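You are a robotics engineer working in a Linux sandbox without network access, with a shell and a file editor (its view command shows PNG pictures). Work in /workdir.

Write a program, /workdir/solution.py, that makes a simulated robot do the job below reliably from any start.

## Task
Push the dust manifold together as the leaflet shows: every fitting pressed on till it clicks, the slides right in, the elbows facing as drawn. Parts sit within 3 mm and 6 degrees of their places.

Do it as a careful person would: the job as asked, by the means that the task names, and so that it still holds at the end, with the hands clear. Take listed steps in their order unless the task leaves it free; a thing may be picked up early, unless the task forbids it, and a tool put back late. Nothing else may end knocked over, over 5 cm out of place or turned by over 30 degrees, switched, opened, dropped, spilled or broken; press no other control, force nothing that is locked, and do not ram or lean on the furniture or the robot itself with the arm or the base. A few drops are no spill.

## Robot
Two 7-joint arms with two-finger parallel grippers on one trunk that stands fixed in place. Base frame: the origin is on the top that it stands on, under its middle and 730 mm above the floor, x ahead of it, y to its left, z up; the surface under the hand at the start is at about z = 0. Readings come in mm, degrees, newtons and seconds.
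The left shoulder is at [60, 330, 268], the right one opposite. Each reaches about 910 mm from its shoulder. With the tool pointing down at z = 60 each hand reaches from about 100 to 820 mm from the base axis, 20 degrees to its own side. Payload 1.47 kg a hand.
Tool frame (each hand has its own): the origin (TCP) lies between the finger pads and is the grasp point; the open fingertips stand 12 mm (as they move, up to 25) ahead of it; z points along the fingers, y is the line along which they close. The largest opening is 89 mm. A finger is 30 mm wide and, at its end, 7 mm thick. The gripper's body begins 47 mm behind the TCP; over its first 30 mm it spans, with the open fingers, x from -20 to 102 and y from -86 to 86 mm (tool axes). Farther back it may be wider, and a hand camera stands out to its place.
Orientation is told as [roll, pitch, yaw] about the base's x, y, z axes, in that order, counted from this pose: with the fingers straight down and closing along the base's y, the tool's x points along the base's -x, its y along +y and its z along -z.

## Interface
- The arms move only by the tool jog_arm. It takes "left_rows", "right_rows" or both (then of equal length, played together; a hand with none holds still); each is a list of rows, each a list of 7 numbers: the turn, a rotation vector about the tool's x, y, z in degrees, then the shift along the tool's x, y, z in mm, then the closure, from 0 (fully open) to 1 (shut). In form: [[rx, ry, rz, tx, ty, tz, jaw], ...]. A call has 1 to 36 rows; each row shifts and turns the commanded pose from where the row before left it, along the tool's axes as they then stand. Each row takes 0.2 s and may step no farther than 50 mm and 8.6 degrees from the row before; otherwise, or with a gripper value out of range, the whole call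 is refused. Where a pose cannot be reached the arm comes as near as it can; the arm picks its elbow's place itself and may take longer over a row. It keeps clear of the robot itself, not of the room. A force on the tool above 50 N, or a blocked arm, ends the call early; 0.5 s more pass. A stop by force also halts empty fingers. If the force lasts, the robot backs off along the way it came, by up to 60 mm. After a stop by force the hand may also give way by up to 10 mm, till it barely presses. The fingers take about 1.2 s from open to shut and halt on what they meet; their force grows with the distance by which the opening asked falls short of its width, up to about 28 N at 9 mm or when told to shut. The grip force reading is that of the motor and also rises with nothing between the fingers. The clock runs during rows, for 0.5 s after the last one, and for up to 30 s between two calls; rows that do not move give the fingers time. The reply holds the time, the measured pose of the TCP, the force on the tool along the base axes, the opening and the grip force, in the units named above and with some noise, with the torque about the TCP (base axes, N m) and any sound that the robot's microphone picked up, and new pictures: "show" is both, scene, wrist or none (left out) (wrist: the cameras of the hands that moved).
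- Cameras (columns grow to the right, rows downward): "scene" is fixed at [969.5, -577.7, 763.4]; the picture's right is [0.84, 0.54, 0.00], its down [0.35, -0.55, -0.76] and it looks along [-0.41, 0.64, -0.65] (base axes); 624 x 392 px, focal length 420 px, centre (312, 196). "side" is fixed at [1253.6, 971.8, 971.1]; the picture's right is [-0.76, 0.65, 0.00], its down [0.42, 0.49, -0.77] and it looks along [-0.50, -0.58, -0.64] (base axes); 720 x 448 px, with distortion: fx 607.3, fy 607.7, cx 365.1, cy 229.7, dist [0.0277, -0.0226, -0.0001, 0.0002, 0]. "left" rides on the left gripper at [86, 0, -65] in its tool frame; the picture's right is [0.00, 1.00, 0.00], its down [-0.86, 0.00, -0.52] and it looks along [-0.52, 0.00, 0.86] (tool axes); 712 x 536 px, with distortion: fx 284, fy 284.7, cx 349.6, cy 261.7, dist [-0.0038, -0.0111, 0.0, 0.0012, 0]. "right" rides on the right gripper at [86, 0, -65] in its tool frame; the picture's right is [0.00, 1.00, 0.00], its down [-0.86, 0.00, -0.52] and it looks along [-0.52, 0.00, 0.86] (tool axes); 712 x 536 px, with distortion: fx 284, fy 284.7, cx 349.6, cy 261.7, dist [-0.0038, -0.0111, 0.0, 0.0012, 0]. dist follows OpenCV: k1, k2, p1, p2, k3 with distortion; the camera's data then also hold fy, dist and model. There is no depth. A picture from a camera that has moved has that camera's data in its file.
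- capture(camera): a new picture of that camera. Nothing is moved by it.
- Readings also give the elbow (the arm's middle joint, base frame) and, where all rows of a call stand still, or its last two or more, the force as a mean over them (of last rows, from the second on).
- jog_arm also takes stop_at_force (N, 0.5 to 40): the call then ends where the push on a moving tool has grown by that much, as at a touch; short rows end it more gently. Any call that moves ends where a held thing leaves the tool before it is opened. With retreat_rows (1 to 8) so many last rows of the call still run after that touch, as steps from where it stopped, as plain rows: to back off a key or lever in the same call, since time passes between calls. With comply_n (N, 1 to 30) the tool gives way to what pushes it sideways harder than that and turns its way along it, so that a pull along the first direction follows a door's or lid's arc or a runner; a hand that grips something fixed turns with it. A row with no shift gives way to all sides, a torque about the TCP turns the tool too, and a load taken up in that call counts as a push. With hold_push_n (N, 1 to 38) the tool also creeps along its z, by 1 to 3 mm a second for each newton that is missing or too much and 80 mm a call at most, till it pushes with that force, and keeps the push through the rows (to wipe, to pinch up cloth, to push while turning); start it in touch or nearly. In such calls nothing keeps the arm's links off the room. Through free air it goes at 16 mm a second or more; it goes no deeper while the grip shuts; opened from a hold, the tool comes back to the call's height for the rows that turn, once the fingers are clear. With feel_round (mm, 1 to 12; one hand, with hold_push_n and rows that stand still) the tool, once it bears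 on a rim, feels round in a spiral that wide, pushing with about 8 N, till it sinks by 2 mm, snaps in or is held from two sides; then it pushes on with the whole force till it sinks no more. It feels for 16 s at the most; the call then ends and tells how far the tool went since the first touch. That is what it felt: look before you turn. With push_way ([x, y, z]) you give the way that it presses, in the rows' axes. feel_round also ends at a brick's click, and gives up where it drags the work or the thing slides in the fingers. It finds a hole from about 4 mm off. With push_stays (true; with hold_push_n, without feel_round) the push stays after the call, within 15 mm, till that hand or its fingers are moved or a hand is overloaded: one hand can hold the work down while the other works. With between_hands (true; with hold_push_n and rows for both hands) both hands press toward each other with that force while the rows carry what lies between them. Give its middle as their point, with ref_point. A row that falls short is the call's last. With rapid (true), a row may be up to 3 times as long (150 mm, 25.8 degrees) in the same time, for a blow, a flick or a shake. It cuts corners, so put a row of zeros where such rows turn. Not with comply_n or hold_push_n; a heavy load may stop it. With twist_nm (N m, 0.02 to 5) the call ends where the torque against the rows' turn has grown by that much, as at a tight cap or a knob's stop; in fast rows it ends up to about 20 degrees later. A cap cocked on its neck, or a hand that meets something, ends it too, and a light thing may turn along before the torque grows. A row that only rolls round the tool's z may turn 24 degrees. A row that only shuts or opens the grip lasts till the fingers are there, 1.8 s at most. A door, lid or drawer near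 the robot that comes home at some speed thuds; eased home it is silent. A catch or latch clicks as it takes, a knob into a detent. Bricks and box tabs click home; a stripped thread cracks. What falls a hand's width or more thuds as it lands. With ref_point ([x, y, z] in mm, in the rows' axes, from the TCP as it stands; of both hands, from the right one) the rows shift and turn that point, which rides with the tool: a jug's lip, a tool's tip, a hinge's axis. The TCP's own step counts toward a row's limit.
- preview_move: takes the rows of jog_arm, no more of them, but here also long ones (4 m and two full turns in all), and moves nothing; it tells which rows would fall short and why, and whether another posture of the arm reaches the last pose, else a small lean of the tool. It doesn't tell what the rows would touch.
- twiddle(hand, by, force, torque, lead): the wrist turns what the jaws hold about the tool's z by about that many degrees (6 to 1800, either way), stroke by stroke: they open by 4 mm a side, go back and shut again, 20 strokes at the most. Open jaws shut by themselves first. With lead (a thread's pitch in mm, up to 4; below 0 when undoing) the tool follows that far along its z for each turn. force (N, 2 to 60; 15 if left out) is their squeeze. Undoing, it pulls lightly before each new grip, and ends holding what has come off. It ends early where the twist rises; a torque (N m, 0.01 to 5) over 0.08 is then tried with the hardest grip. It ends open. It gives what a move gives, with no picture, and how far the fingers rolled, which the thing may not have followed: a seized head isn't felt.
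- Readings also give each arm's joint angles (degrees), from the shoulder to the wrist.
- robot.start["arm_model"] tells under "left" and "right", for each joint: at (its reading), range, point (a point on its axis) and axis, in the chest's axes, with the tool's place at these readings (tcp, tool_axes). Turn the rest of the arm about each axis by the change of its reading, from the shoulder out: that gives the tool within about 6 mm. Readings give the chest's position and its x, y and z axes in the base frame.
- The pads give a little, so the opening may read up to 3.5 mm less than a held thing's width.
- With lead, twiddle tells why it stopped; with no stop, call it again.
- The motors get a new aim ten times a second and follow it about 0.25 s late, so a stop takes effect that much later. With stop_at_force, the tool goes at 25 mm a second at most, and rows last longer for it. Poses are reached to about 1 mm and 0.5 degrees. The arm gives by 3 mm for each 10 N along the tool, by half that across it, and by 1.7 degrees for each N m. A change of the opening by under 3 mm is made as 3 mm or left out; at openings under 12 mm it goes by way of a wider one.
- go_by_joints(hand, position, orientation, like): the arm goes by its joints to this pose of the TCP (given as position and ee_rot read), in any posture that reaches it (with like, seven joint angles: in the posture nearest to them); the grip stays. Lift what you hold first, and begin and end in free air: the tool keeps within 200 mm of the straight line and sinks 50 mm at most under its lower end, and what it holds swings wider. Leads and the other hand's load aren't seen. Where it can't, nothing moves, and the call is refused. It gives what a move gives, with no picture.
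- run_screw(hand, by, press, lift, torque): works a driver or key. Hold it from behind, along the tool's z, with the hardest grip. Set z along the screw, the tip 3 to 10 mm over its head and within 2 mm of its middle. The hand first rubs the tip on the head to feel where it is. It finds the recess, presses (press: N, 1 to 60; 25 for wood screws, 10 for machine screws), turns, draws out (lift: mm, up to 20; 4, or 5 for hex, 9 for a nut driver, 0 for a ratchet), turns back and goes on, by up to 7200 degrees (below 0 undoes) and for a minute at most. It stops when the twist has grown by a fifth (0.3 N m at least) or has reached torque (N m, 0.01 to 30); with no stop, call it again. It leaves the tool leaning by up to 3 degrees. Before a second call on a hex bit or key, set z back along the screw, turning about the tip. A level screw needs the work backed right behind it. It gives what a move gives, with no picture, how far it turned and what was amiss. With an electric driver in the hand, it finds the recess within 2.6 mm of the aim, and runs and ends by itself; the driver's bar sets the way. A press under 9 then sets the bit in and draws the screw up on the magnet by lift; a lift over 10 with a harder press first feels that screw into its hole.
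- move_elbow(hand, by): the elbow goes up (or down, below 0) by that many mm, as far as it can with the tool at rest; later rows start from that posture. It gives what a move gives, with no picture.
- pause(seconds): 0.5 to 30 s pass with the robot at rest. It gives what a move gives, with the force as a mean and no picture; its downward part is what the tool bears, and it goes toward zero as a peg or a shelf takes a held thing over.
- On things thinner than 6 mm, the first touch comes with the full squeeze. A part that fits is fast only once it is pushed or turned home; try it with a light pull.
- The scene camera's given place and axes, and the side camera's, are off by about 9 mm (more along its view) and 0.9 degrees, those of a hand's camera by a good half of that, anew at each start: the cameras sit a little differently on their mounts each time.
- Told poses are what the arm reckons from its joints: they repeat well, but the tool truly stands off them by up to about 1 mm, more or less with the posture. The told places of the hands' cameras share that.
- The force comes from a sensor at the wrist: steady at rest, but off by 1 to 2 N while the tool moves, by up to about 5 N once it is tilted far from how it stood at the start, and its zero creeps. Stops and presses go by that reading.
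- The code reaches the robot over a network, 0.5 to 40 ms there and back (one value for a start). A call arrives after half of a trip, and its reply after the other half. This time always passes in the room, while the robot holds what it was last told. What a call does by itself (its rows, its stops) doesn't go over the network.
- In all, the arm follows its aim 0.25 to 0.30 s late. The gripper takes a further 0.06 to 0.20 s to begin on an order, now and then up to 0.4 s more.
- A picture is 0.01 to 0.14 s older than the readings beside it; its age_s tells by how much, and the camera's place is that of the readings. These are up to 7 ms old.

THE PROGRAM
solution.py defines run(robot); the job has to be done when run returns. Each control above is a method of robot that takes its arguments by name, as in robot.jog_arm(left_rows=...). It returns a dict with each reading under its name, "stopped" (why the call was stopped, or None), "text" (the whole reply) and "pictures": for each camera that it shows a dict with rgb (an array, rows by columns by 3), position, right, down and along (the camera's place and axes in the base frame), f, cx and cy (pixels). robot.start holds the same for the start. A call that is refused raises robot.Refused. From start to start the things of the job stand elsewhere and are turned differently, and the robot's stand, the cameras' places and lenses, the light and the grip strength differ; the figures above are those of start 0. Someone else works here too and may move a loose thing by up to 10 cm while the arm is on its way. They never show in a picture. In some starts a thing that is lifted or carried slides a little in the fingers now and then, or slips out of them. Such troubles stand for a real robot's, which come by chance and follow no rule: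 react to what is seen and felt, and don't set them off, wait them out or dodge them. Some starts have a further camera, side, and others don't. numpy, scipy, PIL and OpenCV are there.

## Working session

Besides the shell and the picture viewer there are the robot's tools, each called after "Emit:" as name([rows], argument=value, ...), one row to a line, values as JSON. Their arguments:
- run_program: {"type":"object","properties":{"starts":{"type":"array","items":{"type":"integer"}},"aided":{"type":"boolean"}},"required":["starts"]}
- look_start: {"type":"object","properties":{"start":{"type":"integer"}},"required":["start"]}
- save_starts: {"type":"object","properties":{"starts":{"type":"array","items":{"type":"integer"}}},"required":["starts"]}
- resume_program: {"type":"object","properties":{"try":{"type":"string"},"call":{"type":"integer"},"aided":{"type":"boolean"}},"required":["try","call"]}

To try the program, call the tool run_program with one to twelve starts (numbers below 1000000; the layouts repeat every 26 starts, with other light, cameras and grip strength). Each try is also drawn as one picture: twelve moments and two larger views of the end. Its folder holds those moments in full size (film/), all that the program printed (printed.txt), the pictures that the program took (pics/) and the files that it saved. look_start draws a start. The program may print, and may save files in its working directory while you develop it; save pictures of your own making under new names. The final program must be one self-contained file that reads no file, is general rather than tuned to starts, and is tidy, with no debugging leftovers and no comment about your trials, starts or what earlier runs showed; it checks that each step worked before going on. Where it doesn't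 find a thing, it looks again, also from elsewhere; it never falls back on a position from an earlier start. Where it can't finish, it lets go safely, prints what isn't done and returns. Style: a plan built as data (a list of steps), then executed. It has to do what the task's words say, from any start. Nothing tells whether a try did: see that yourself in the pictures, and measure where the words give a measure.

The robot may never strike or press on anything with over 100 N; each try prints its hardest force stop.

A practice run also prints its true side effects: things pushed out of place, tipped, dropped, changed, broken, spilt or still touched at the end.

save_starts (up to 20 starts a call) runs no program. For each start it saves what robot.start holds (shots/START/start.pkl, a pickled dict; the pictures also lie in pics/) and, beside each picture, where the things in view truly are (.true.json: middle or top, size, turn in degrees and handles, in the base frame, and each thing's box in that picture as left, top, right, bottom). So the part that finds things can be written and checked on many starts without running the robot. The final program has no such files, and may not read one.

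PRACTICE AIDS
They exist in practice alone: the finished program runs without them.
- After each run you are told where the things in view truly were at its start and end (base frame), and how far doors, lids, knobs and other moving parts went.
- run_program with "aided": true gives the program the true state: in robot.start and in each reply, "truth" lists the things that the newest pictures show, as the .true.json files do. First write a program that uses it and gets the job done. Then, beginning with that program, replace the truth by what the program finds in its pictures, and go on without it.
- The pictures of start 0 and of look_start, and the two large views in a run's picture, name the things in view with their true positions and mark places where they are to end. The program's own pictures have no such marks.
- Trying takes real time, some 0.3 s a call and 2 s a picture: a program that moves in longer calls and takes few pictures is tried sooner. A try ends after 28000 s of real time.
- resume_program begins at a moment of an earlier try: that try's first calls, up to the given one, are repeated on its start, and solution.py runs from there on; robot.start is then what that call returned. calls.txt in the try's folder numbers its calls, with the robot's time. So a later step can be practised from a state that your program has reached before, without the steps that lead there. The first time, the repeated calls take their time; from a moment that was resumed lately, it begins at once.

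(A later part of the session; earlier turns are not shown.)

```bash
cd /workdir && cat src/i_plan.py
```

```text
# ---------------------------------------------------------------- choosing grips

PLAY, STAND_OFF, LIFT = 11.0, 65.0, 70.0


def hand_gaps(obstacles, tools, openings):
    """The gap between the gripper and the obstacles, for each pose of the tool and opening."""
    gaps = np.zeros(len(tools))
    for opening in np.unique(openings):
        which = openings == opening
        gaps[which] = obstacles.gap(carry_balls(tools[which], gripper_balls(opening)), enough=7)
    return gaps


def backed(tools, by):
    return tools @ pose(-by * Z)


class Grips:
    """The ways to hold a part: poses of the tool in the part's frame, with their widths and costs."""
    OFFSETS = [(13, 0, 0), (8, 0, .1), (3, 0, .9), (9, 6, .4), (9, -6, .4), (4, 7, 1.1), (4, -7, 1.1), (9, 11, 1), (9, -11, 1)]

    def __init__(self, part):
        tools, widths, costs = [], [], []
        for handle in part.handles:
            for across in np.array(handle.directions):
                first = unit(np.cross(across, np.cross(across, Z + 1e-3 * X)))
                ways = turn(np.arange(0, 360, 15)[:, None] * across) @ first
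                ways = ways[ways[:, 0] > -.01] if part.is_round else ways
                for sign, (depth, aside, cost) in product((1, -1), self.OFFSETS):
                    rotations = np.stack([np.cross(sign * across, ways), np.tile(sign * across, (len(ways), 1)), ways], -1)
                    tools.append(pose(handle.centre, rotations) @ pose((aside, 0, depth - fingertip(handle.width))))
                    widths += [handle.width] * len(ways)
                    costs += [handle.cost + cost] * len(ways)
        self.tools, self.widths, self.costs = np.vstack(tools), np.array(widths), np.array(costs)
        self.body, self.checked = Obstacles([replace(part, pose=np.eye(4))], floor=-1e3), np.zeros(len(costs), bool)
        self.regular = range(len(costs))

    def add(self, tool, width):
        """Takes in a further pose of the tool, which is used only where it is asked for by the index given back."""
        self.tools, self.widths = np.vstack([self.tools, tool[None]]), np.append(self.widths, width)
        self.costs, self.checked = np.append(self.costs, 0), np.append(self.checked, True)
        return len(self.costs) - 1

    def sound(self, which):
        """Which of these grips leave the fingers clear of the rest of the part, shut and on their way."""
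        new = np.unique(which[~self.checked[which]])
        self.checked[new] = True
        for back, wider, least in ((0, 2.6, 0), (0, PLAY, 1), (22, PLAY, 1), (44, PLAY, 1)):
            clear = hand_gaps(self.body, backed(self.tools[new], back), self.widths[new] + wider) > least
            self.costs[new[~clear]], new = np.inf, new[clear]
        return self.costs[which] < np.inf

    def shun(self, index):
        """Makes a grip that has failed, and those like it, less likely to be chosen."""
        alike = np.einsum("nij,ij->n", abs(self.tools[:, :3, :3]), abs(self.tools[index, :3, :3])) > 2.8
        self.costs[alike & (self.widths == self.widths[index])] += 1.5


@dataclass
class Hold:
    """One arm holding a part at one pose. The empty hand comes or goes backed off, the full one along the route."""
    arm: Arm
    grip: int
    at: np.ndarray
    tool: np.ndarray
    route: np.ndarray
    empty_posture: np.ndarray
    full_posture: np.ndarray
    cost: float


@dataclass
class Move:
    """The holds through which a part goes: picked up, perhaps given and taken, and then seated or stood on the bench."""
    holds: list
    extra: float = 0.0
    seats: bool = True

    @property
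    def cost(self):
        return self.extra + sum(hold.cost for hold in self.holds)


def cheapest(moves):
    return sorted(moves, key=lambda move: move.cost)[:1]


class Planner:
    """Works out how a part gets from where it lies to its seat."""

    def __init__(self, bench, part):
        self.bench, self.part, self.grips = bench, part, Grips(part)

    def spins(self, frame):
        """The poses that count as the same; for a round part, one of them has its y level."""
        if not self.part.is_round:
            return frame[None]
        up = frame[2, :3] + 1e-6 * X
        return frame @ pose(rotation=turn((azimuth_of(up) + np.arange(0, 360, 15))[:, None] * Z))

    def reachable(self, tools, route, tries):
        """For each arm, the postures for the empty and the full hand and their cost, infinite where out of reach."""
        for arm in self.bench.rig.arms:
            wrists = np.linalg.norm(tools[:, :3, 3] - 247 * tools[:, :3, 2] - arm.linkage.shoulder, axis=1)
            which, costs = np.flatnonzero(wrists < 740), np.full(len(tools), np.inf)
            postures = np.zeros((2, len(tools), 7))
            if len(which):
                hand = rough_gripper_balls(45)
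                there, costs[which] = arm.postures_for(tools[which], hand, least=6, tries=tries, touching=True)
                for i, ends in enumerate((backed(tools[which], STAND_OFF), shifted(tools[which], route[-1]))):
                    postures[i, which], reached = arm.linkage.solve(ends, there, 8)
                    reached &= abs(postures[i, which] - there).max(1) < 40
                    reached &= arm.clearance(postures[i, which], hand, touching=True) > 6
                    costs[which] += np.where(reached, arm.linkage.strain(postures[i, which]) / 2, np.inf)
            yield arm, postures, costs

    def holds(self, poses, route, lean, grips=None, tries=4):
        """The best hold for each arm and grip, over some poses of the part, with the tool at most so far from upright."""
        grips = np.array(sorted(set(self.grips.regular if grips is None else grips)), int)
        at, grip = (index.ravel() for index in np.meshgrid(np.arange(len(poses)), grips))
        tools = poses[at] @ self.grips.tools[grip]
        leans = angle_between(tools[:, :3, 2], -Z)
        costs = np.where(leans < lean, self.grips.costs[grip] / 2 + 2.5 * (leans / lean) ** 2, np.inf)
        order = np.argsort(costs + np.random.default_rng(0).uniform(0, 1.5, len(costs)))[:np.isfinite(costs).sum()]
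        obstacles, best, kept = self.bench.rig.obstacles, {}, 0
        for start in range(0, len(order), 600):
            batch = order[start:start + 600]
            batch = batch[self.grips.sound(grip[batch])]
            gaps = np.full(len(batch), np.inf)
            stations = [(0, 0 * Z, PLAY), (0, 0 * Z, 2), (30, 0 * Z, PLAY), (STAND_OFF, 0 * Z, PLAY)]
            for back, shift, wider in stations + [(0, shift, 2) for shift in route]:
                placed = shifted(backed(tools[batch], back), shift)
                gaps = np.minimum(gaps, hand_gaps(obstacles, placed, self.grips.widths[grip[batch]] + wider))
                batch, gaps = batch[gaps > .7], gaps[gaps > .7]
            for arm, postures, strains in self.reachable(tools[batch], route, tries):
                totals = costs[batch] + strains / 2 + 3 * (1 - gaps / 7) ** 2
                for i, empty, full, total in zip(batch, *postures, totals):
                    if total < getattr(best.get((arm, grip[i])), "cost", np.inf):
                        best[arm, grip[i]] = Hold(arm, grip[i], poses[at[i]], tools[i], route, empty, full, total)
            kept += len(batch)
            if kept > 1200 and best:
                break
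        return sorted(best.values(), key=lambda hold: hold.cost)

    def on_bench(self, poses, grips=None, tries=4):
        return self.holds(poses, np.array([.5, 1])[:, None] * LIFT * Z, 65, grips, tries)

    def on_seat(self, grips=None):
        seat = self.bench.seat_of(self.part)
        route = np.array([.3, .6, 1])[:, None] * LIFT * Z
        if self.part.kind == "slide":
            out = -(2 * self.part.radius + 20) * seat[:3, 1]
            route = np.array([out / 2, out, out + 45 * Z])
        return self.holds(self.spins(seat), route, 100, grips)

    def carries(self, picks, ends):
        """The cheapest move in which one hand takes the part all the way, as a list of none or one."""
        ends = {(hold.arm, hold.grip): hold for hold in ends}
        moves = [Move([hold, ends[hold.arm, hold.grip]]) for hold in picks if (hold.arm, hold.grip) in ends]
        return cheapest(moves)

    def varied(self, holds, count):
        """The best holds, with no more than two of any one orientation of the grip."""
        kept, seen = [], Counter()
        for hold in holds:
            key = hold.arm, self.grips.widths[hold.grip], tuple(np.round(self.grips.tools[hold.grip, :3, 1:3].ravel() * 2.5))
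            seen[key] += 1
            if seen[key] <= 2:
                kept.append(hold)
        return kept[:count]

    def gaps_between_hands(self, given, taken, spin):
        """For one grip and each of several others, how near the two grippers come as the part changes hands."""
        tools, widths = inverse(self.grips.tools[given]) @ spin @ self.grips.tools[taken], self.grips.widths[taken]
        gaps, width = np.full(len(taken), np.inf), self.grips.widths[given]
        stations = [(0, 2, 0, 2), (0, 2, 0, PLAY), (0, PLAY, 0, 2)]
        stations += [station for back in (20, 45) for station in ((0, 2, back, PLAY), (back, PLAY, 0, 2))]
        for giver_back, giver_wider, taker_back, taker_wider in stations:
            giver = gripper_balls(width + giver_wider) - [0, 0, giver_back, 0]
            for i in np.flatnonzero(gaps > 2):
                taker = carry_balls(backed(tools[i], taker_back), gripper_balls(widths[i] + taker_wider))
                gaps[i] = min(gaps[i], gap_between(taker, giver))
        return gaps

    def meeting(self, pick, end, spin):
        """The giver's and the taker's hold where they can meet, low over the bench; None if there is no such place."""
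        grips = self.grips.tools[pick.grip], spin @ self.grips.tools[end.grip]
        things = [thing.middle for thing in (self.bench.chamber, *self.bench.boards)]
        spots = np.array([(a + b) / 2 * (X + Y) + height * Z for a, b in combinations_with_replacement(things, 2)
                          for height in (130, 200, 280)])
        chance = np.random.default_rng(0)
        poses = pose(chance.choice(spots, 12000), Rotation.random(12000, chance).as_matrix()) @ pose(-self.part.shape.middle)
        costs = poses[:, 2, 3] / 150
        for hold, grip in zip((pick, end), grips):
            tools = poses @ grip
            wrists = tools[:, :3, 3] - 247 * tools[:, :3, 2] - hold.arm.linkage.shoulder
            costs += (angle_between(tools[:, :3, 2], -Z) / 75) ** 4 + np.maximum(abs(np.linalg.norm(wrists, axis=1) - 480) - 120, 0) / 60
            costs += angle_between(tools[:, :3, 2] - Z / 2, wrists * (X + Y) - 400 * Z) / 70
        order = np.argsort(costs)[:120]
        poses, costs, holds = poses[order], costs[order] / 2, []
        for hold, grip in zip((pick, end), grips):
            tools, hand = poses @ grip, rough_gripper_balls(self.grips.widths[hold.grip] + PLAY)
            there, strains = hold.arm.postures_for(tools, hand, least=15, tries=4)
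            away, reached = hold.arm.linkage.solve(backed(tools, STAND_OFF), there, 8)
            costs += np.where(reached & (hold.arm.clearance(away, hand) > 15), strains / 2, np.inf)
            holds.append([Hold(hold.arm, hold.grip, tool @ inverse(self.grips.tools[hold.grip]), tool, None, *postures, 0)
                          for tool, *postures in zip(tools, away, there)])
        for i in np.argsort(costs)[:np.isfinite(costs).sum()]:
            giver, taker = holds[0][i], holds[1][i]
            gaps = [gap_between(a.arm.linkage.balls(posture)[1], b.arm.balls(b.full_posture))
                    for a, b in ((giver, taker), (taker, giver)) for posture in (a.full_posture, a.empty_posture)]
            if min(gaps) > 20:
                return replace(giver, cost=costs[i] / 2), taker
        return None

    def handovers(self, picks, ends):
        """The cheapest move in which the part changes hands in the air, as a list of none or one."""
        pairs = []
        spins = pose(rotation=turn(np.arange(0, 360 if self.part.is_round else 1, 90)[:, None] * Z))
        for arm in self.bench.rig.arms:
            takers = self.varied([hold for hold in ends if hold.arm is not arm], 60 // len(spins))
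            for pick, spin in product(self.varied([hold for hold in picks if hold.arm is arm], 70 // len(spins)), spins):
                gaps = self.gaps_between_hands(pick.grip, [hold.grip for hold in takers], spin)
                pairs += [(pick.cost + end.cost + max(7 - gap, 0) / 2, pick, end, spin) for end, gap in zip(takers, gaps) if gap > 2]
        moves, tried = [], Counter()
        for cost, pick, end, spin in sorted(pairs, key=lambda pair: pair[0]):
            tried.update([id(pick), id(end)])
            if max(tried[id(pick)], tried[id(end)]) <= 2 and len(moves) < 3 and tried["meetings"] < 14:
                tried["meetings"] += 1
                if met := self.meeting(pick, end, spin):
                    moves.append(Move([pick, *met, end], cost - pick.cost - end.cost + 1))
        return cheapest(moves)

    def stands(self, near, *lays):
        """For a few free spots near the given points, the poses in which the part stands there upright, then as in some poses."""
        for rotation in (frame[:3, :3] for frame in (np.eye(4), *lays)):
            spots, room = self.bench.free_spots(self.part, rotation)
            costs = np.maximum(cdist(spots, near), 420).max(1) / 70 - np.minimum(room, 75) / 25
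            for _ in range(min(5, len(spots))):
                spot = spots[costs.argmin()]
                costs += np.maximum(90 - np.linalg.norm(spots - spot, axis=1), 0)
                yield resting(self.part.shape, yawed([rotation], 30), spot[None])

    def relays(self, picks, seats, way):
        """The cheapest move that stands the part where one hand can take it on to its seat, as a list of none or one."""
        takers = [seats[0].arm] + ([picks[0].arm] if way == self.carries else self.bench.rig.arms)
        for poses in self.stands([arm.linkage.shoulder for arm in takers]):
            stood = self.on_bench(poses, [hold.grip for hold in picks] if way == self.carries else None)
            for move in way(picks, stood):
                onward = self.carries(self.on_bench(self.spins(move.holds[-1].at), [hold.grip for hold in seats]), seats)
                if onward:
                    return [replace(move, extra=move.extra + onward[0].cost + 1, seats=False)]
        return []

    def presses(self):
        """The holds in which the fingertips bear on the seated part from straight above."""
        crown = self.part.crown
        rotations = [np.transpose([np.cross(across, -Z), across, -Z]) for way in np.array(crown.directions) for across in (way, -way)]
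        grips = [self.grips.add(backed(pose(crown.centre, rotation), fingertip(crown.width)), crown.width) for rotation in rotations]
        return self.holds(self.spins(self.bench.seat_of(self.part)), [STAND_OFF * Z], 10, grips)

    def picks(self, without=None):
        """The holds that take the part from where it is; the postures are searched harder if none is found at once."""
        self.bench.rig.obstacles = Obstacles([thing for thing in self.bench.solids(but=self.part) if thing is not without])
        poses = self.spins(self.part.pose)
        return self.on_bench(poses) or self.on_bench(poses, tries=40)

    def in_the_way(self):
        """The loose parts close by, first those without which the part is easiest to pick up."""
        cloud = cKDTree(carry(self.part.pose, self.part.shape.cloud))
        gaps = {other: cloud.query(carry(other.pose, other.shape.hull))[0].min() for other in self.bench.loose}
        near = [other for other, gap in gaps.items() if other is not self.part and gap < 45]
        return sorted(near, key=lambda other: min([hold.cost for hold in self.picks(other)], default=20 + gaps[other]))

    def aside(self):
        """The cheapest move of the part to a free spot, or None."""
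        picks = self.picks()
        for poses in self.stands([picks[0].arm.linkage.shoulder], picks[0].at) if picks else ():
            for move in self.carries(picks, self.on_bench(poses, [hold.grip for hold in picks])):
                return replace(move, seats=False)
        return None

    def next_move(self):
        """The best move of the part toward its seat, or None."""
        picks = self.picks()
        if not picks:
            return None
        moves = self.carries(picks, self.on_seat([hold.grip for hold in picks]))
        seats = [] if moves and moves[0].cost < 6 else self.on_seat()
        for search, worth in ((lambda: self.relays(picks, seats, self.carries), 6), (lambda: self.handovers(picks, seats), 7),
                              (lambda: self.relays(picks, seats, self.handovers), 13)):
            if seats and not (moves and moves[0].cost < worth):
                moves = cheapest(moves + search())
        return moves[0] if moves else None
```

```bash
cd /workdir && cat src/j_job.py
```

```text
# ---------------------------------------------------------------- handling a part

def difference(part, a, b):
    """By how many mm and degrees two poses of a part differ."""
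    change = inverse(a) @ b
    angle = angle_between(change[:3, 2], Z) if part.is_round else np.linalg.norm(rotvec_of(change[:3, :3]))
    return np.linalg.norm(carry(change, part.shape.middle) - part.shape.middle), angle


def spun_like(part, seat):
    """The seat, which for a round part is turned about its axis as the part is."""
    return pose(seat[:3, 3], swing(part.pose[:3, 2], seat[:3, 2]) @ part.pose[:3, :3]) if part.is_round else seat


class Fitter:
    """Takes one part to its seat. While a hand holds it, its grasp is its pose in that tool's frame."""

    def __init__(self, bench, part):
        self.bench, self.rig, self.part = bench, bench.rig, part
        self.planner = Planner(bench, part)
        self.grips, self.holder, self.grasp, self.width, self.lay = self.planner.grips, None, None, None, None
        self.trouble = f"the {part.name} does not go home"

    @property
    def held(self):
        return replace(self.part, pose=self.holder.tool @ self.grasp, stiffness=KNOWN, in_shadow=True)

    def pictures(self, *arms):
        return self.bench.balanced([arm.look() for arm in arms])

    def refit(self, part, views, others):
        """A fit that keeps near the part's pose, unless one farther off is clearly better borne out."""
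        near = best_fits(part, [part.pose], views, others, CLOSING_IN)[0]
        far = near if near[0] > .55 else self.bench.fit_near(part, views, others)
        return far if far[0] > max(near[0] + .12 / len(views), FAIRLY_SURE) else near

    def sighting(self, arm, expected):
        """The part's pose as the hand that is about to take it sees it."""
        views, others = self.pictures(arm), self.bench.things(but=self.part)
        if views[0].sees(carry(expected, self.part.shape.hull), others).mean() < .35:
            return expected
        sureness, fit = self.refit(replace(self.part, pose=expected, stiffness=KNOWN, in_shadow=True), views, others)
        shift, angle = difference(self.part, expected, fit.pose)
        if sureness < DOUBTFUL or shift > 5 or angle > 8:
            raise Halt(f"the {self.part.name} is not where it was")
        return fit.pose

    def take(self, hold):
        """Closes a hand on the part, coming up to it gently."""
        arm, width = hold.arm, self.grips.widths[hold.grip]
        arm.open_to(width + PLAY)
        arm.go(backed(hold.tool, STAND_OFF), hold.empty_posture)
        seen = self.sighting(arm, hold.at)
        tool = seen @ self.grips.tools[hold.grip]
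        arm.follow([backed(tool, back) for back in (45, 25, 10, 0)], 6)
        if np.linalg.norm(arm.tool[:3, 3] - tool[:3, 3]) < 3.5:
            arm.open_to(0)
        if not -4.5 < arm.opening - width < 4:
            self.grips.shun(hold.grip)
            self.withdraw(arm, width)
            raise Halt(f"the {self.part.name} could not be gripped")
        self.holder, self.grasp, self.width = arm, inverse(arm.tool) @ seen, width

    def withdraw(self, arm, width, tool=None):
        """Opens a hand and backs it off, from where it is or from a pose close by."""
        arm.load = NO_BALLS
        arm.open_to(width + PLAY)
        if tool is not None:
            arm.retreat(tool)
        arm.retreat(backed(arm.aim, STAND_OFF))

    def release(self, tool=None):
        arm, self.part.pose, self.holder = self.holder, self.held.pose, None
        self.withdraw(arm, self.width, tool)

    def notice_loss(self):
        """Where the fingers have shut on nothing, the part is looked for under them from now on."""
        if self.holder and self.holder.opening < min(self.width - 8, 10):
            under = self.held.middle * (X + Y)
            self.part.pose = resting(self.part.shape, self.held.pose[None, :3, :3], (under + self.bench.floor_at(under) * Z)[None])[0]
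            self.holder.load, self.holder = NO_BALLS, None
            return True
        return False

    def check_grasp(self, *helpers):
        """Sees how the part sits in the fingers now; with a helper's camera also where its seat is, which is given back."""
        if self.notice_loss():
            raise Halt(f"the {self.part.name} slipped out of the fingers")
        arm, views = self.holder, self.pictures(self.holder, *filter(None, helpers))
        seat = self.bench.seat_of(self.part, self.bench.manifold_in(views, self.held)) if helpers else None
        self.grasp = inverse(arm.tool) @ self.refit(self.held, views, self.bench.things(but=self.part))[1].pose
        arm.load = balls_at(14 * np.unique(np.round(carry(self.grasp, self.part.shape.cloud) / 14), axis=0), 11)
        return spun_like(self.held, seat) if helpers else None

    def pick_up(self, hold):
        hold.arm.other.park()
        self.rig.obstacles = self.bench.obstacles()
        self.take(hold)
        self.lay, self.part.pose, self.rig.obstacles = self.held.pose, None, self.bench.obstacles(but=self.part)
        hold.arm.move(shifted(hold.arm.aim, LIFT * Z), step=7)
        self.check_grasp()

    def carry_to(self, at, near):
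        """Takes the part through free air to a pose, with the arm near a given posture."""
        arm, tool = self.holder, at @ inverse(self.grasp)
        (posture,), (reached,) = arm.linkage.solve(tool[None], near[None])
        arm.go(tool, posture if reached else None)

    def hand_over(self, given, taken):
        self.carry_to(given.at, given.full_posture)
        self.check_grasp()
        giver, width = self.holder, self.width
        shift, angle = difference(self.part, self.grasp, inverse(self.grips.tools[given.grip]))
        if shift > 8 or angle > 15:
            raise Halt(f"the {self.part.name} has slid in the fingers")
        self.take(replace(taken, at=self.held.pose @ inverse(given.at) @ taken.at))
        self.withdraw(giver, width)
        self.check_grasp()
        giver.park()

    def as_held(self, find_holds):
        """The best hold of the arm that has the part, with the grip as it truly is; None if there is none."""
        holds = find_holds([self.grips.add(inverse(self.grasp), self.width)])
        return next((hold for hold in holds if hold.arm is self.holder), None)

    def set_down(self, hold):
        self.carry_to(shifted(hold.at, LIFT * Z), hold.full_posture)
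        self.check_grasp()
        self.holder.move(shifted(hold.at, 8 * Z) @ inverse(self.grasp), step=3, stop_at_force=5)
        self.holder.feel_along(-12 * Z, 3, step=1)
        self.release()

    def call_helper(self, seat):
        """Brings the other hand to where its camera sees the held part from another side; None if it gets nowhere."""
        arm, part, tool = self.holder, self.held, seat @ inverse(self.grasp)
        arm.claim = np.vstack([carry_balls(backed(tool, back), rough_gripper_balls(self.width + PLAY)) for back in (0, STAND_OFF)])
        rays = Shape.SIGHTS[abs(Shape.SIGHTS[:, 2] + .5) < .35]
        points, body = carry(part.pose, evenly(part.shape.creases, 40)), arm.outline()
        merits = np.sin(np.radians(angle_between(rays, part.middle - carry(arm.tool, HAND_CAMERA[:3, 3]))))
        merits *= 1.5 + rays[:, :2] @ unit((part.middle - arm.other.linkage.shoulder)[:2]) / 2
        for i, eye in enumerate(part.middle - 210 * rays):
            hidden = cut_by_balls(points, eye, body)
            for thing in (self.bench.chamber, self.bench.leaflet):
                hidden |= thing.shape.hides(carry(inverse(thing.pose), points), carry(inverse(thing.pose), eye))
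            merits[i] *= 1 - hidden.mean()
        rays = rays[np.argsort(-merits)]
        there = arm.other.aim_at(part.middle, rays[:12], 210) or arm.other.aim_at(part.middle, rays[:24], 300)
        arm.claim = NO_BALLS
        return arm.other if there else None

    def line_up(self, helper, offset):
        """Brings the part close to its seat shifted by an offset in the chamber's axes; gives the seat."""
        for _ in range(3):
            seat = self.check_grasp(helper)
            goal = shifted(seat, self.bench.chamber.pose[:3, :3] @ offset)
            shift, angle = difference(self.part, self.held.pose, goal)
            if np.linalg.norm((goal - self.held.pose)[:2, 3]) > 20 or angle > 15:
                raise Halt(f"the {self.part.name} or its seat has moved")
            self.holder.follow([goal @ inverse(self.grasp)], 5)
            if shift < 3.5 and angle < 3:
                break
        return seat

    def press_on(self, helper):
        """Sets the held part on its stub and pushes it down until it clicks or starts to slide in the fingers."""
        arm = self.holder
        for feeling in (False, False, True, True):
            seat = self.line_up(helper, (STUB + 12) * Z)
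            start, zero, tool = arm.aim, arm.force, seat @ inverse(self.grasp)
            if not arm.follow([shifted(tool, (STUB + above) * Z) for above in (8, 5, 2.5)], 4, step=1.5):
                arm.feel_along(-(STUB + 1) * Z, 4, step=1)
            arm.ease(-Z, shifted(tool, -2.5 * Z), 5, zero, step=1)
            if feeling and (arm.tool - tool)[2, 3] > STUB - 4:
                arm.press(-Z, 10, feel_round=3)
            miss = (arm.tool - tool)[:3, 3]
            if miss[2] < STUB - 4 and np.linalg.norm(miss[:2]) < 4:
                if np.linalg.norm(inverse(self.grasp)[:2, 3]) < self.part.shape.high[1] + 4:
                    arm.ease(-Z, shifted(tool, -2.5 * Z), 30, zero, step=2.5)
                if self.rig.clicks or difference(self.part, self.check_grasp(helper), self.held.pose)[0] < 6:
                    return shifted(arm.aim, max((tool - arm.tool)[2, 3], 0) * Z)
            arm.retreat(shifted(arm.aim, (start - arm.aim)[2, 3] * Z))
        raise Halt(f"the {self.part.name} does not go on to its stub")

    def slide_in(self, helper):
        """Feeds the held slide into its slot and pushes it to its stop, too lightly to move the chamber."""
        arm, travel = self.holder, 2 * self.part.radius + 20
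        for error in (0 * Z, 0 * Z, 1.5 * X, -1.5 * X, 1.2 * Z, -1.2 * Z, 3 * X, -3 * X):
            seat = self.line_up(helper, error - travel * Y)
            zero, inward, tool = arm.force, seat[:3, 1], shifted(seat, seat[:3, :3] @ error) @ inverse(self.grasp)
            arm.follow([shifted(tool, (ahead - travel) * inward) for ahead in (2, 4.5)], 3, step=1.2)
            arm.ease(inward, shifted(tool, 1.5 * inward), 4.5, zero, step=1.5)
            short = (tool - arm.tool)[:3, 3] @ inward
            if short < 7:
                return arm.aim
            arm.retreat(shifted(arm.aim, (short - travel) * inward))
        raise Halt(f"the {self.part.name} does not go into its slot")

    def seat(self, planned):
        """Puts the held part on its seat and lets it go there; gives pictures of how it sits."""
        arm, hold, sliding = self.holder, self.as_held(self.planner.on_seat), self.part.kind == "slide"
        if hold is None and difference(self.part, self.grasp, inverse(self.grips.tools[planned.grip]))[0] > 3:
            raise Halt(f"the {self.part.name} has slid in the fingers")
        hold = hold or planned
        self.carry_to(shifted(hold.at, hold.route[-1]), hold.full_posture)
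        start = shifted(hold.at, hold.route[1] if sliding else (STUB + 12) * Z)
        above = arm.aim
        try:
            arm.move(start @ inverse(self.grasp), step=4, stop_at_force=5)
            helper, self.rig.clicks = self.call_helper(hold.at), 0
            slack = self.slide_in(helper) if sliding else self.press_on(helper)
        except Halt:
            arm.retreat(shifted(arm.aim, (above - arm.aim)[2, 3] * Z))
            raise
        self.release(slack)
        return self.pictures(arm, *filter(None, [helper]))

    def press_home(self):
        """Bears on the part from above with the fingertips; a slide is squeezed against the back of its gate."""
        self.rig.obstacles = self.bench.obstacles(but=self.part)
        holds = self.planner.presses()
        if not holds:
            raise Halt(f"no hand can bear on the {self.part.name}")
        hold, arm, self.rig.obstacles = holds[0], holds[0].arm, self.bench.obstacles()
        arm.other.park()
        arm.open_to(self.part.crown.width)
        arm.go(backed(hold.tool, STAND_OFF), hold.empty_posture)
        tool = self.bench.manifold_in(self.pictures(arm), self.part).pose @ inverse(self.bench.chamber.pose)
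        tool, start, zero = shifted(tool @ hold.tool, (self.part.pose - hold.at)[:3, 3] * (X + Y) / 2), arm.aim, arm.force
        arm.follow([backed(tool, back) for back in (40, 20, 8)], 5)
        if arm.tool[2, 3] - tool[2, 3] < 10:
            arm.feel_along(-8 * Z, 4, step=1)
            if self.part.kind == "slide":
                arm.open_to(2 * self.part.radius + 32)
                arm.open_to(self.part.crown.width)
            else:
                arm.ease(-Z, shifted(tool, -5 * Z), 38, zero, step=2.5)
        arm.retreat(start)
        ahead = azimuth_of(self.part.middle - arm.linkage.shoulder)
        return self.bench.look_closely(self.part.middle, [ahead - 55, ahead + 55])

    def inspect(self, views):
        """By how many mm and degrees the part is off its seat; its pose is corrected."""
        manifold = self.bench.manifold_in(views, self.part)
        seat = self.bench.seat_of(self.part, manifold)
        sureness, fit = self.refit(replace(self.part, pose=seat, stiffness=KNOWN, in_shadow=True), views, [manifold])
        self.part.pose = self.bench.chamber.pose @ inverse(manifold.pose) @ fit.pose
        return difference(self.part, seat, fit.pose) if sureness > DOUBTFUL or self.rig.clicks else (np.inf, np.inf)

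    def finish(self, views):
        """Checks the part on its seat and presses it home where it isn't yet; tells whether it is."""
        for pressed in range(3):
            shift, angle = self.inspect(views)
            if shift < 1.3 and angle < 4 if self.part.kind == "slide" else self.rig.clicks:
                return True
            if pressed == 2 or shift > 8 or angle > 7:
                return False
            views = self.press_home()

    def let_go(self):
        """Puts a part that is still in a hand on a free spot, upright or as it lay, or else on what is under it."""
        if self.notice_loss() or self.holder is None:
            return
        self.rig.obstacles = self.bench.obstacles(but=self.part)
        self.holder.other.park()
        for poses in self.planner.stands([self.holder.linkage.shoulder], self.lay):
            hold = self.as_held(lambda grips: self.planner.on_bench(poses, grips))
            with suppress(Halt):
                if hold:
                    self.set_down(hold)
            if self.notice_loss() or self.holder is None:
                return
        self.holder.feel_along(-self.held.middle[2] * Z, 4, step=5)
        self.release()

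    def carry_out(self, move):
        """Makes a move; tells whether the part is home after it. Whatever happens, the hands are empty afterward."""
        try:
            self.pick_up(move.holds[0])
            if len(move.holds) > 2:
                self.hand_over(*move.holds[1:3])
            if not move.seats:
                self.set_down(move.holds[-1])
            return move.seats and self.finish(self.seat(move.holds[-1]))
        except Halt as halt:
            self.trouble = str(halt)
            self.let_go()
            return False

    def make_room(self):
        """Puts aside a part that keeps the fingers from this one; tells whether there was such a part."""
        for other in self.planner.in_the_way():
            mover = Fitter(self.bench, other)
            self.bench.locate(other)
            if move := mover.planner.aside():
                mover.carry_out(move)
                return True
        return False

    def fit(self):
        for _ in range(7):
            self.bench.locate(self.part)
            move = self.planner.next_move()
            if move is None and not self.make_room():
                raise Halt(f"the hands find no way to take the {self.part.name} to its seat")
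            if move and self.carry_out(move):
                return self.bench.fix(self.part)
        raise Halt(self.trouble)


# ---------------------------------------------------------------- the plan

@dataclass
class Step:
    """What to do, with which part, and in which of the leaflet's pictures."""
    picture: int
    action: str
    part: str = ""


def make_plan():
    colours = "blue", "yellow", "red"
    return [Step(1, "survey"), Step(2, "fit", "adaptor"), Step(2, "fit", "cap"),
            *(Step(3, "fit", f"{colour} gate") for colour in colours),
            *(Step(4, "fit", f"{colour} slide") for colour in colours),
            *(Step(5, "fit", f"{SIZES[colour]} riser") for colour in colours),
            *(Step(6, "fit", f"{SIZES[colour]} elbow") for colour in colours),
            Step(7, "stand_clear")]


class Job:
    def __init__(self, robot):
        self.rig = Rig(robot)
        self.bench, self.surveyed = Bench(self.rig), False

    def survey(self, _):
        self.bench.take_stock(self.bench.first_look() + self.bench.tour())
        self.surveyed = True

    def fit(self, step):
        part = self.bench.parts[step.part]
        if not self.surveyed:
            raise Halt("the bench has not been made out")
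        if part.mate and not self.bench.parts[part.mate].fitted:
            raise Halt(f"the {part.mate} is not on")
        Fitter(self.bench, part).fit()

    def stand_clear(self, _):
        self.rig.obstacles = self.bench.obstacles()
        for arm in self.rig.arms:
            arm.park()

    def trouble_with(self, step):
        try:
            getattr(self, step.action)(step)
        except Halt as halt:
            return str(halt)
        return None


def run(robot):
    job, undone = Job(robot), []
    for _, steps in groupby(make_plan(), lambda step: step.picture):
        put_off = [step for step in steps if job.trouble_with(step)]
        undone += [(step, trouble) for step in put_off if (trouble := job.trouble_with(step))]
    for step, trouble in undone:
        print(f"Not done: {step.action} {step.part}: {trouble}")
    if not undone:
        print("The manifold is complete.")
```

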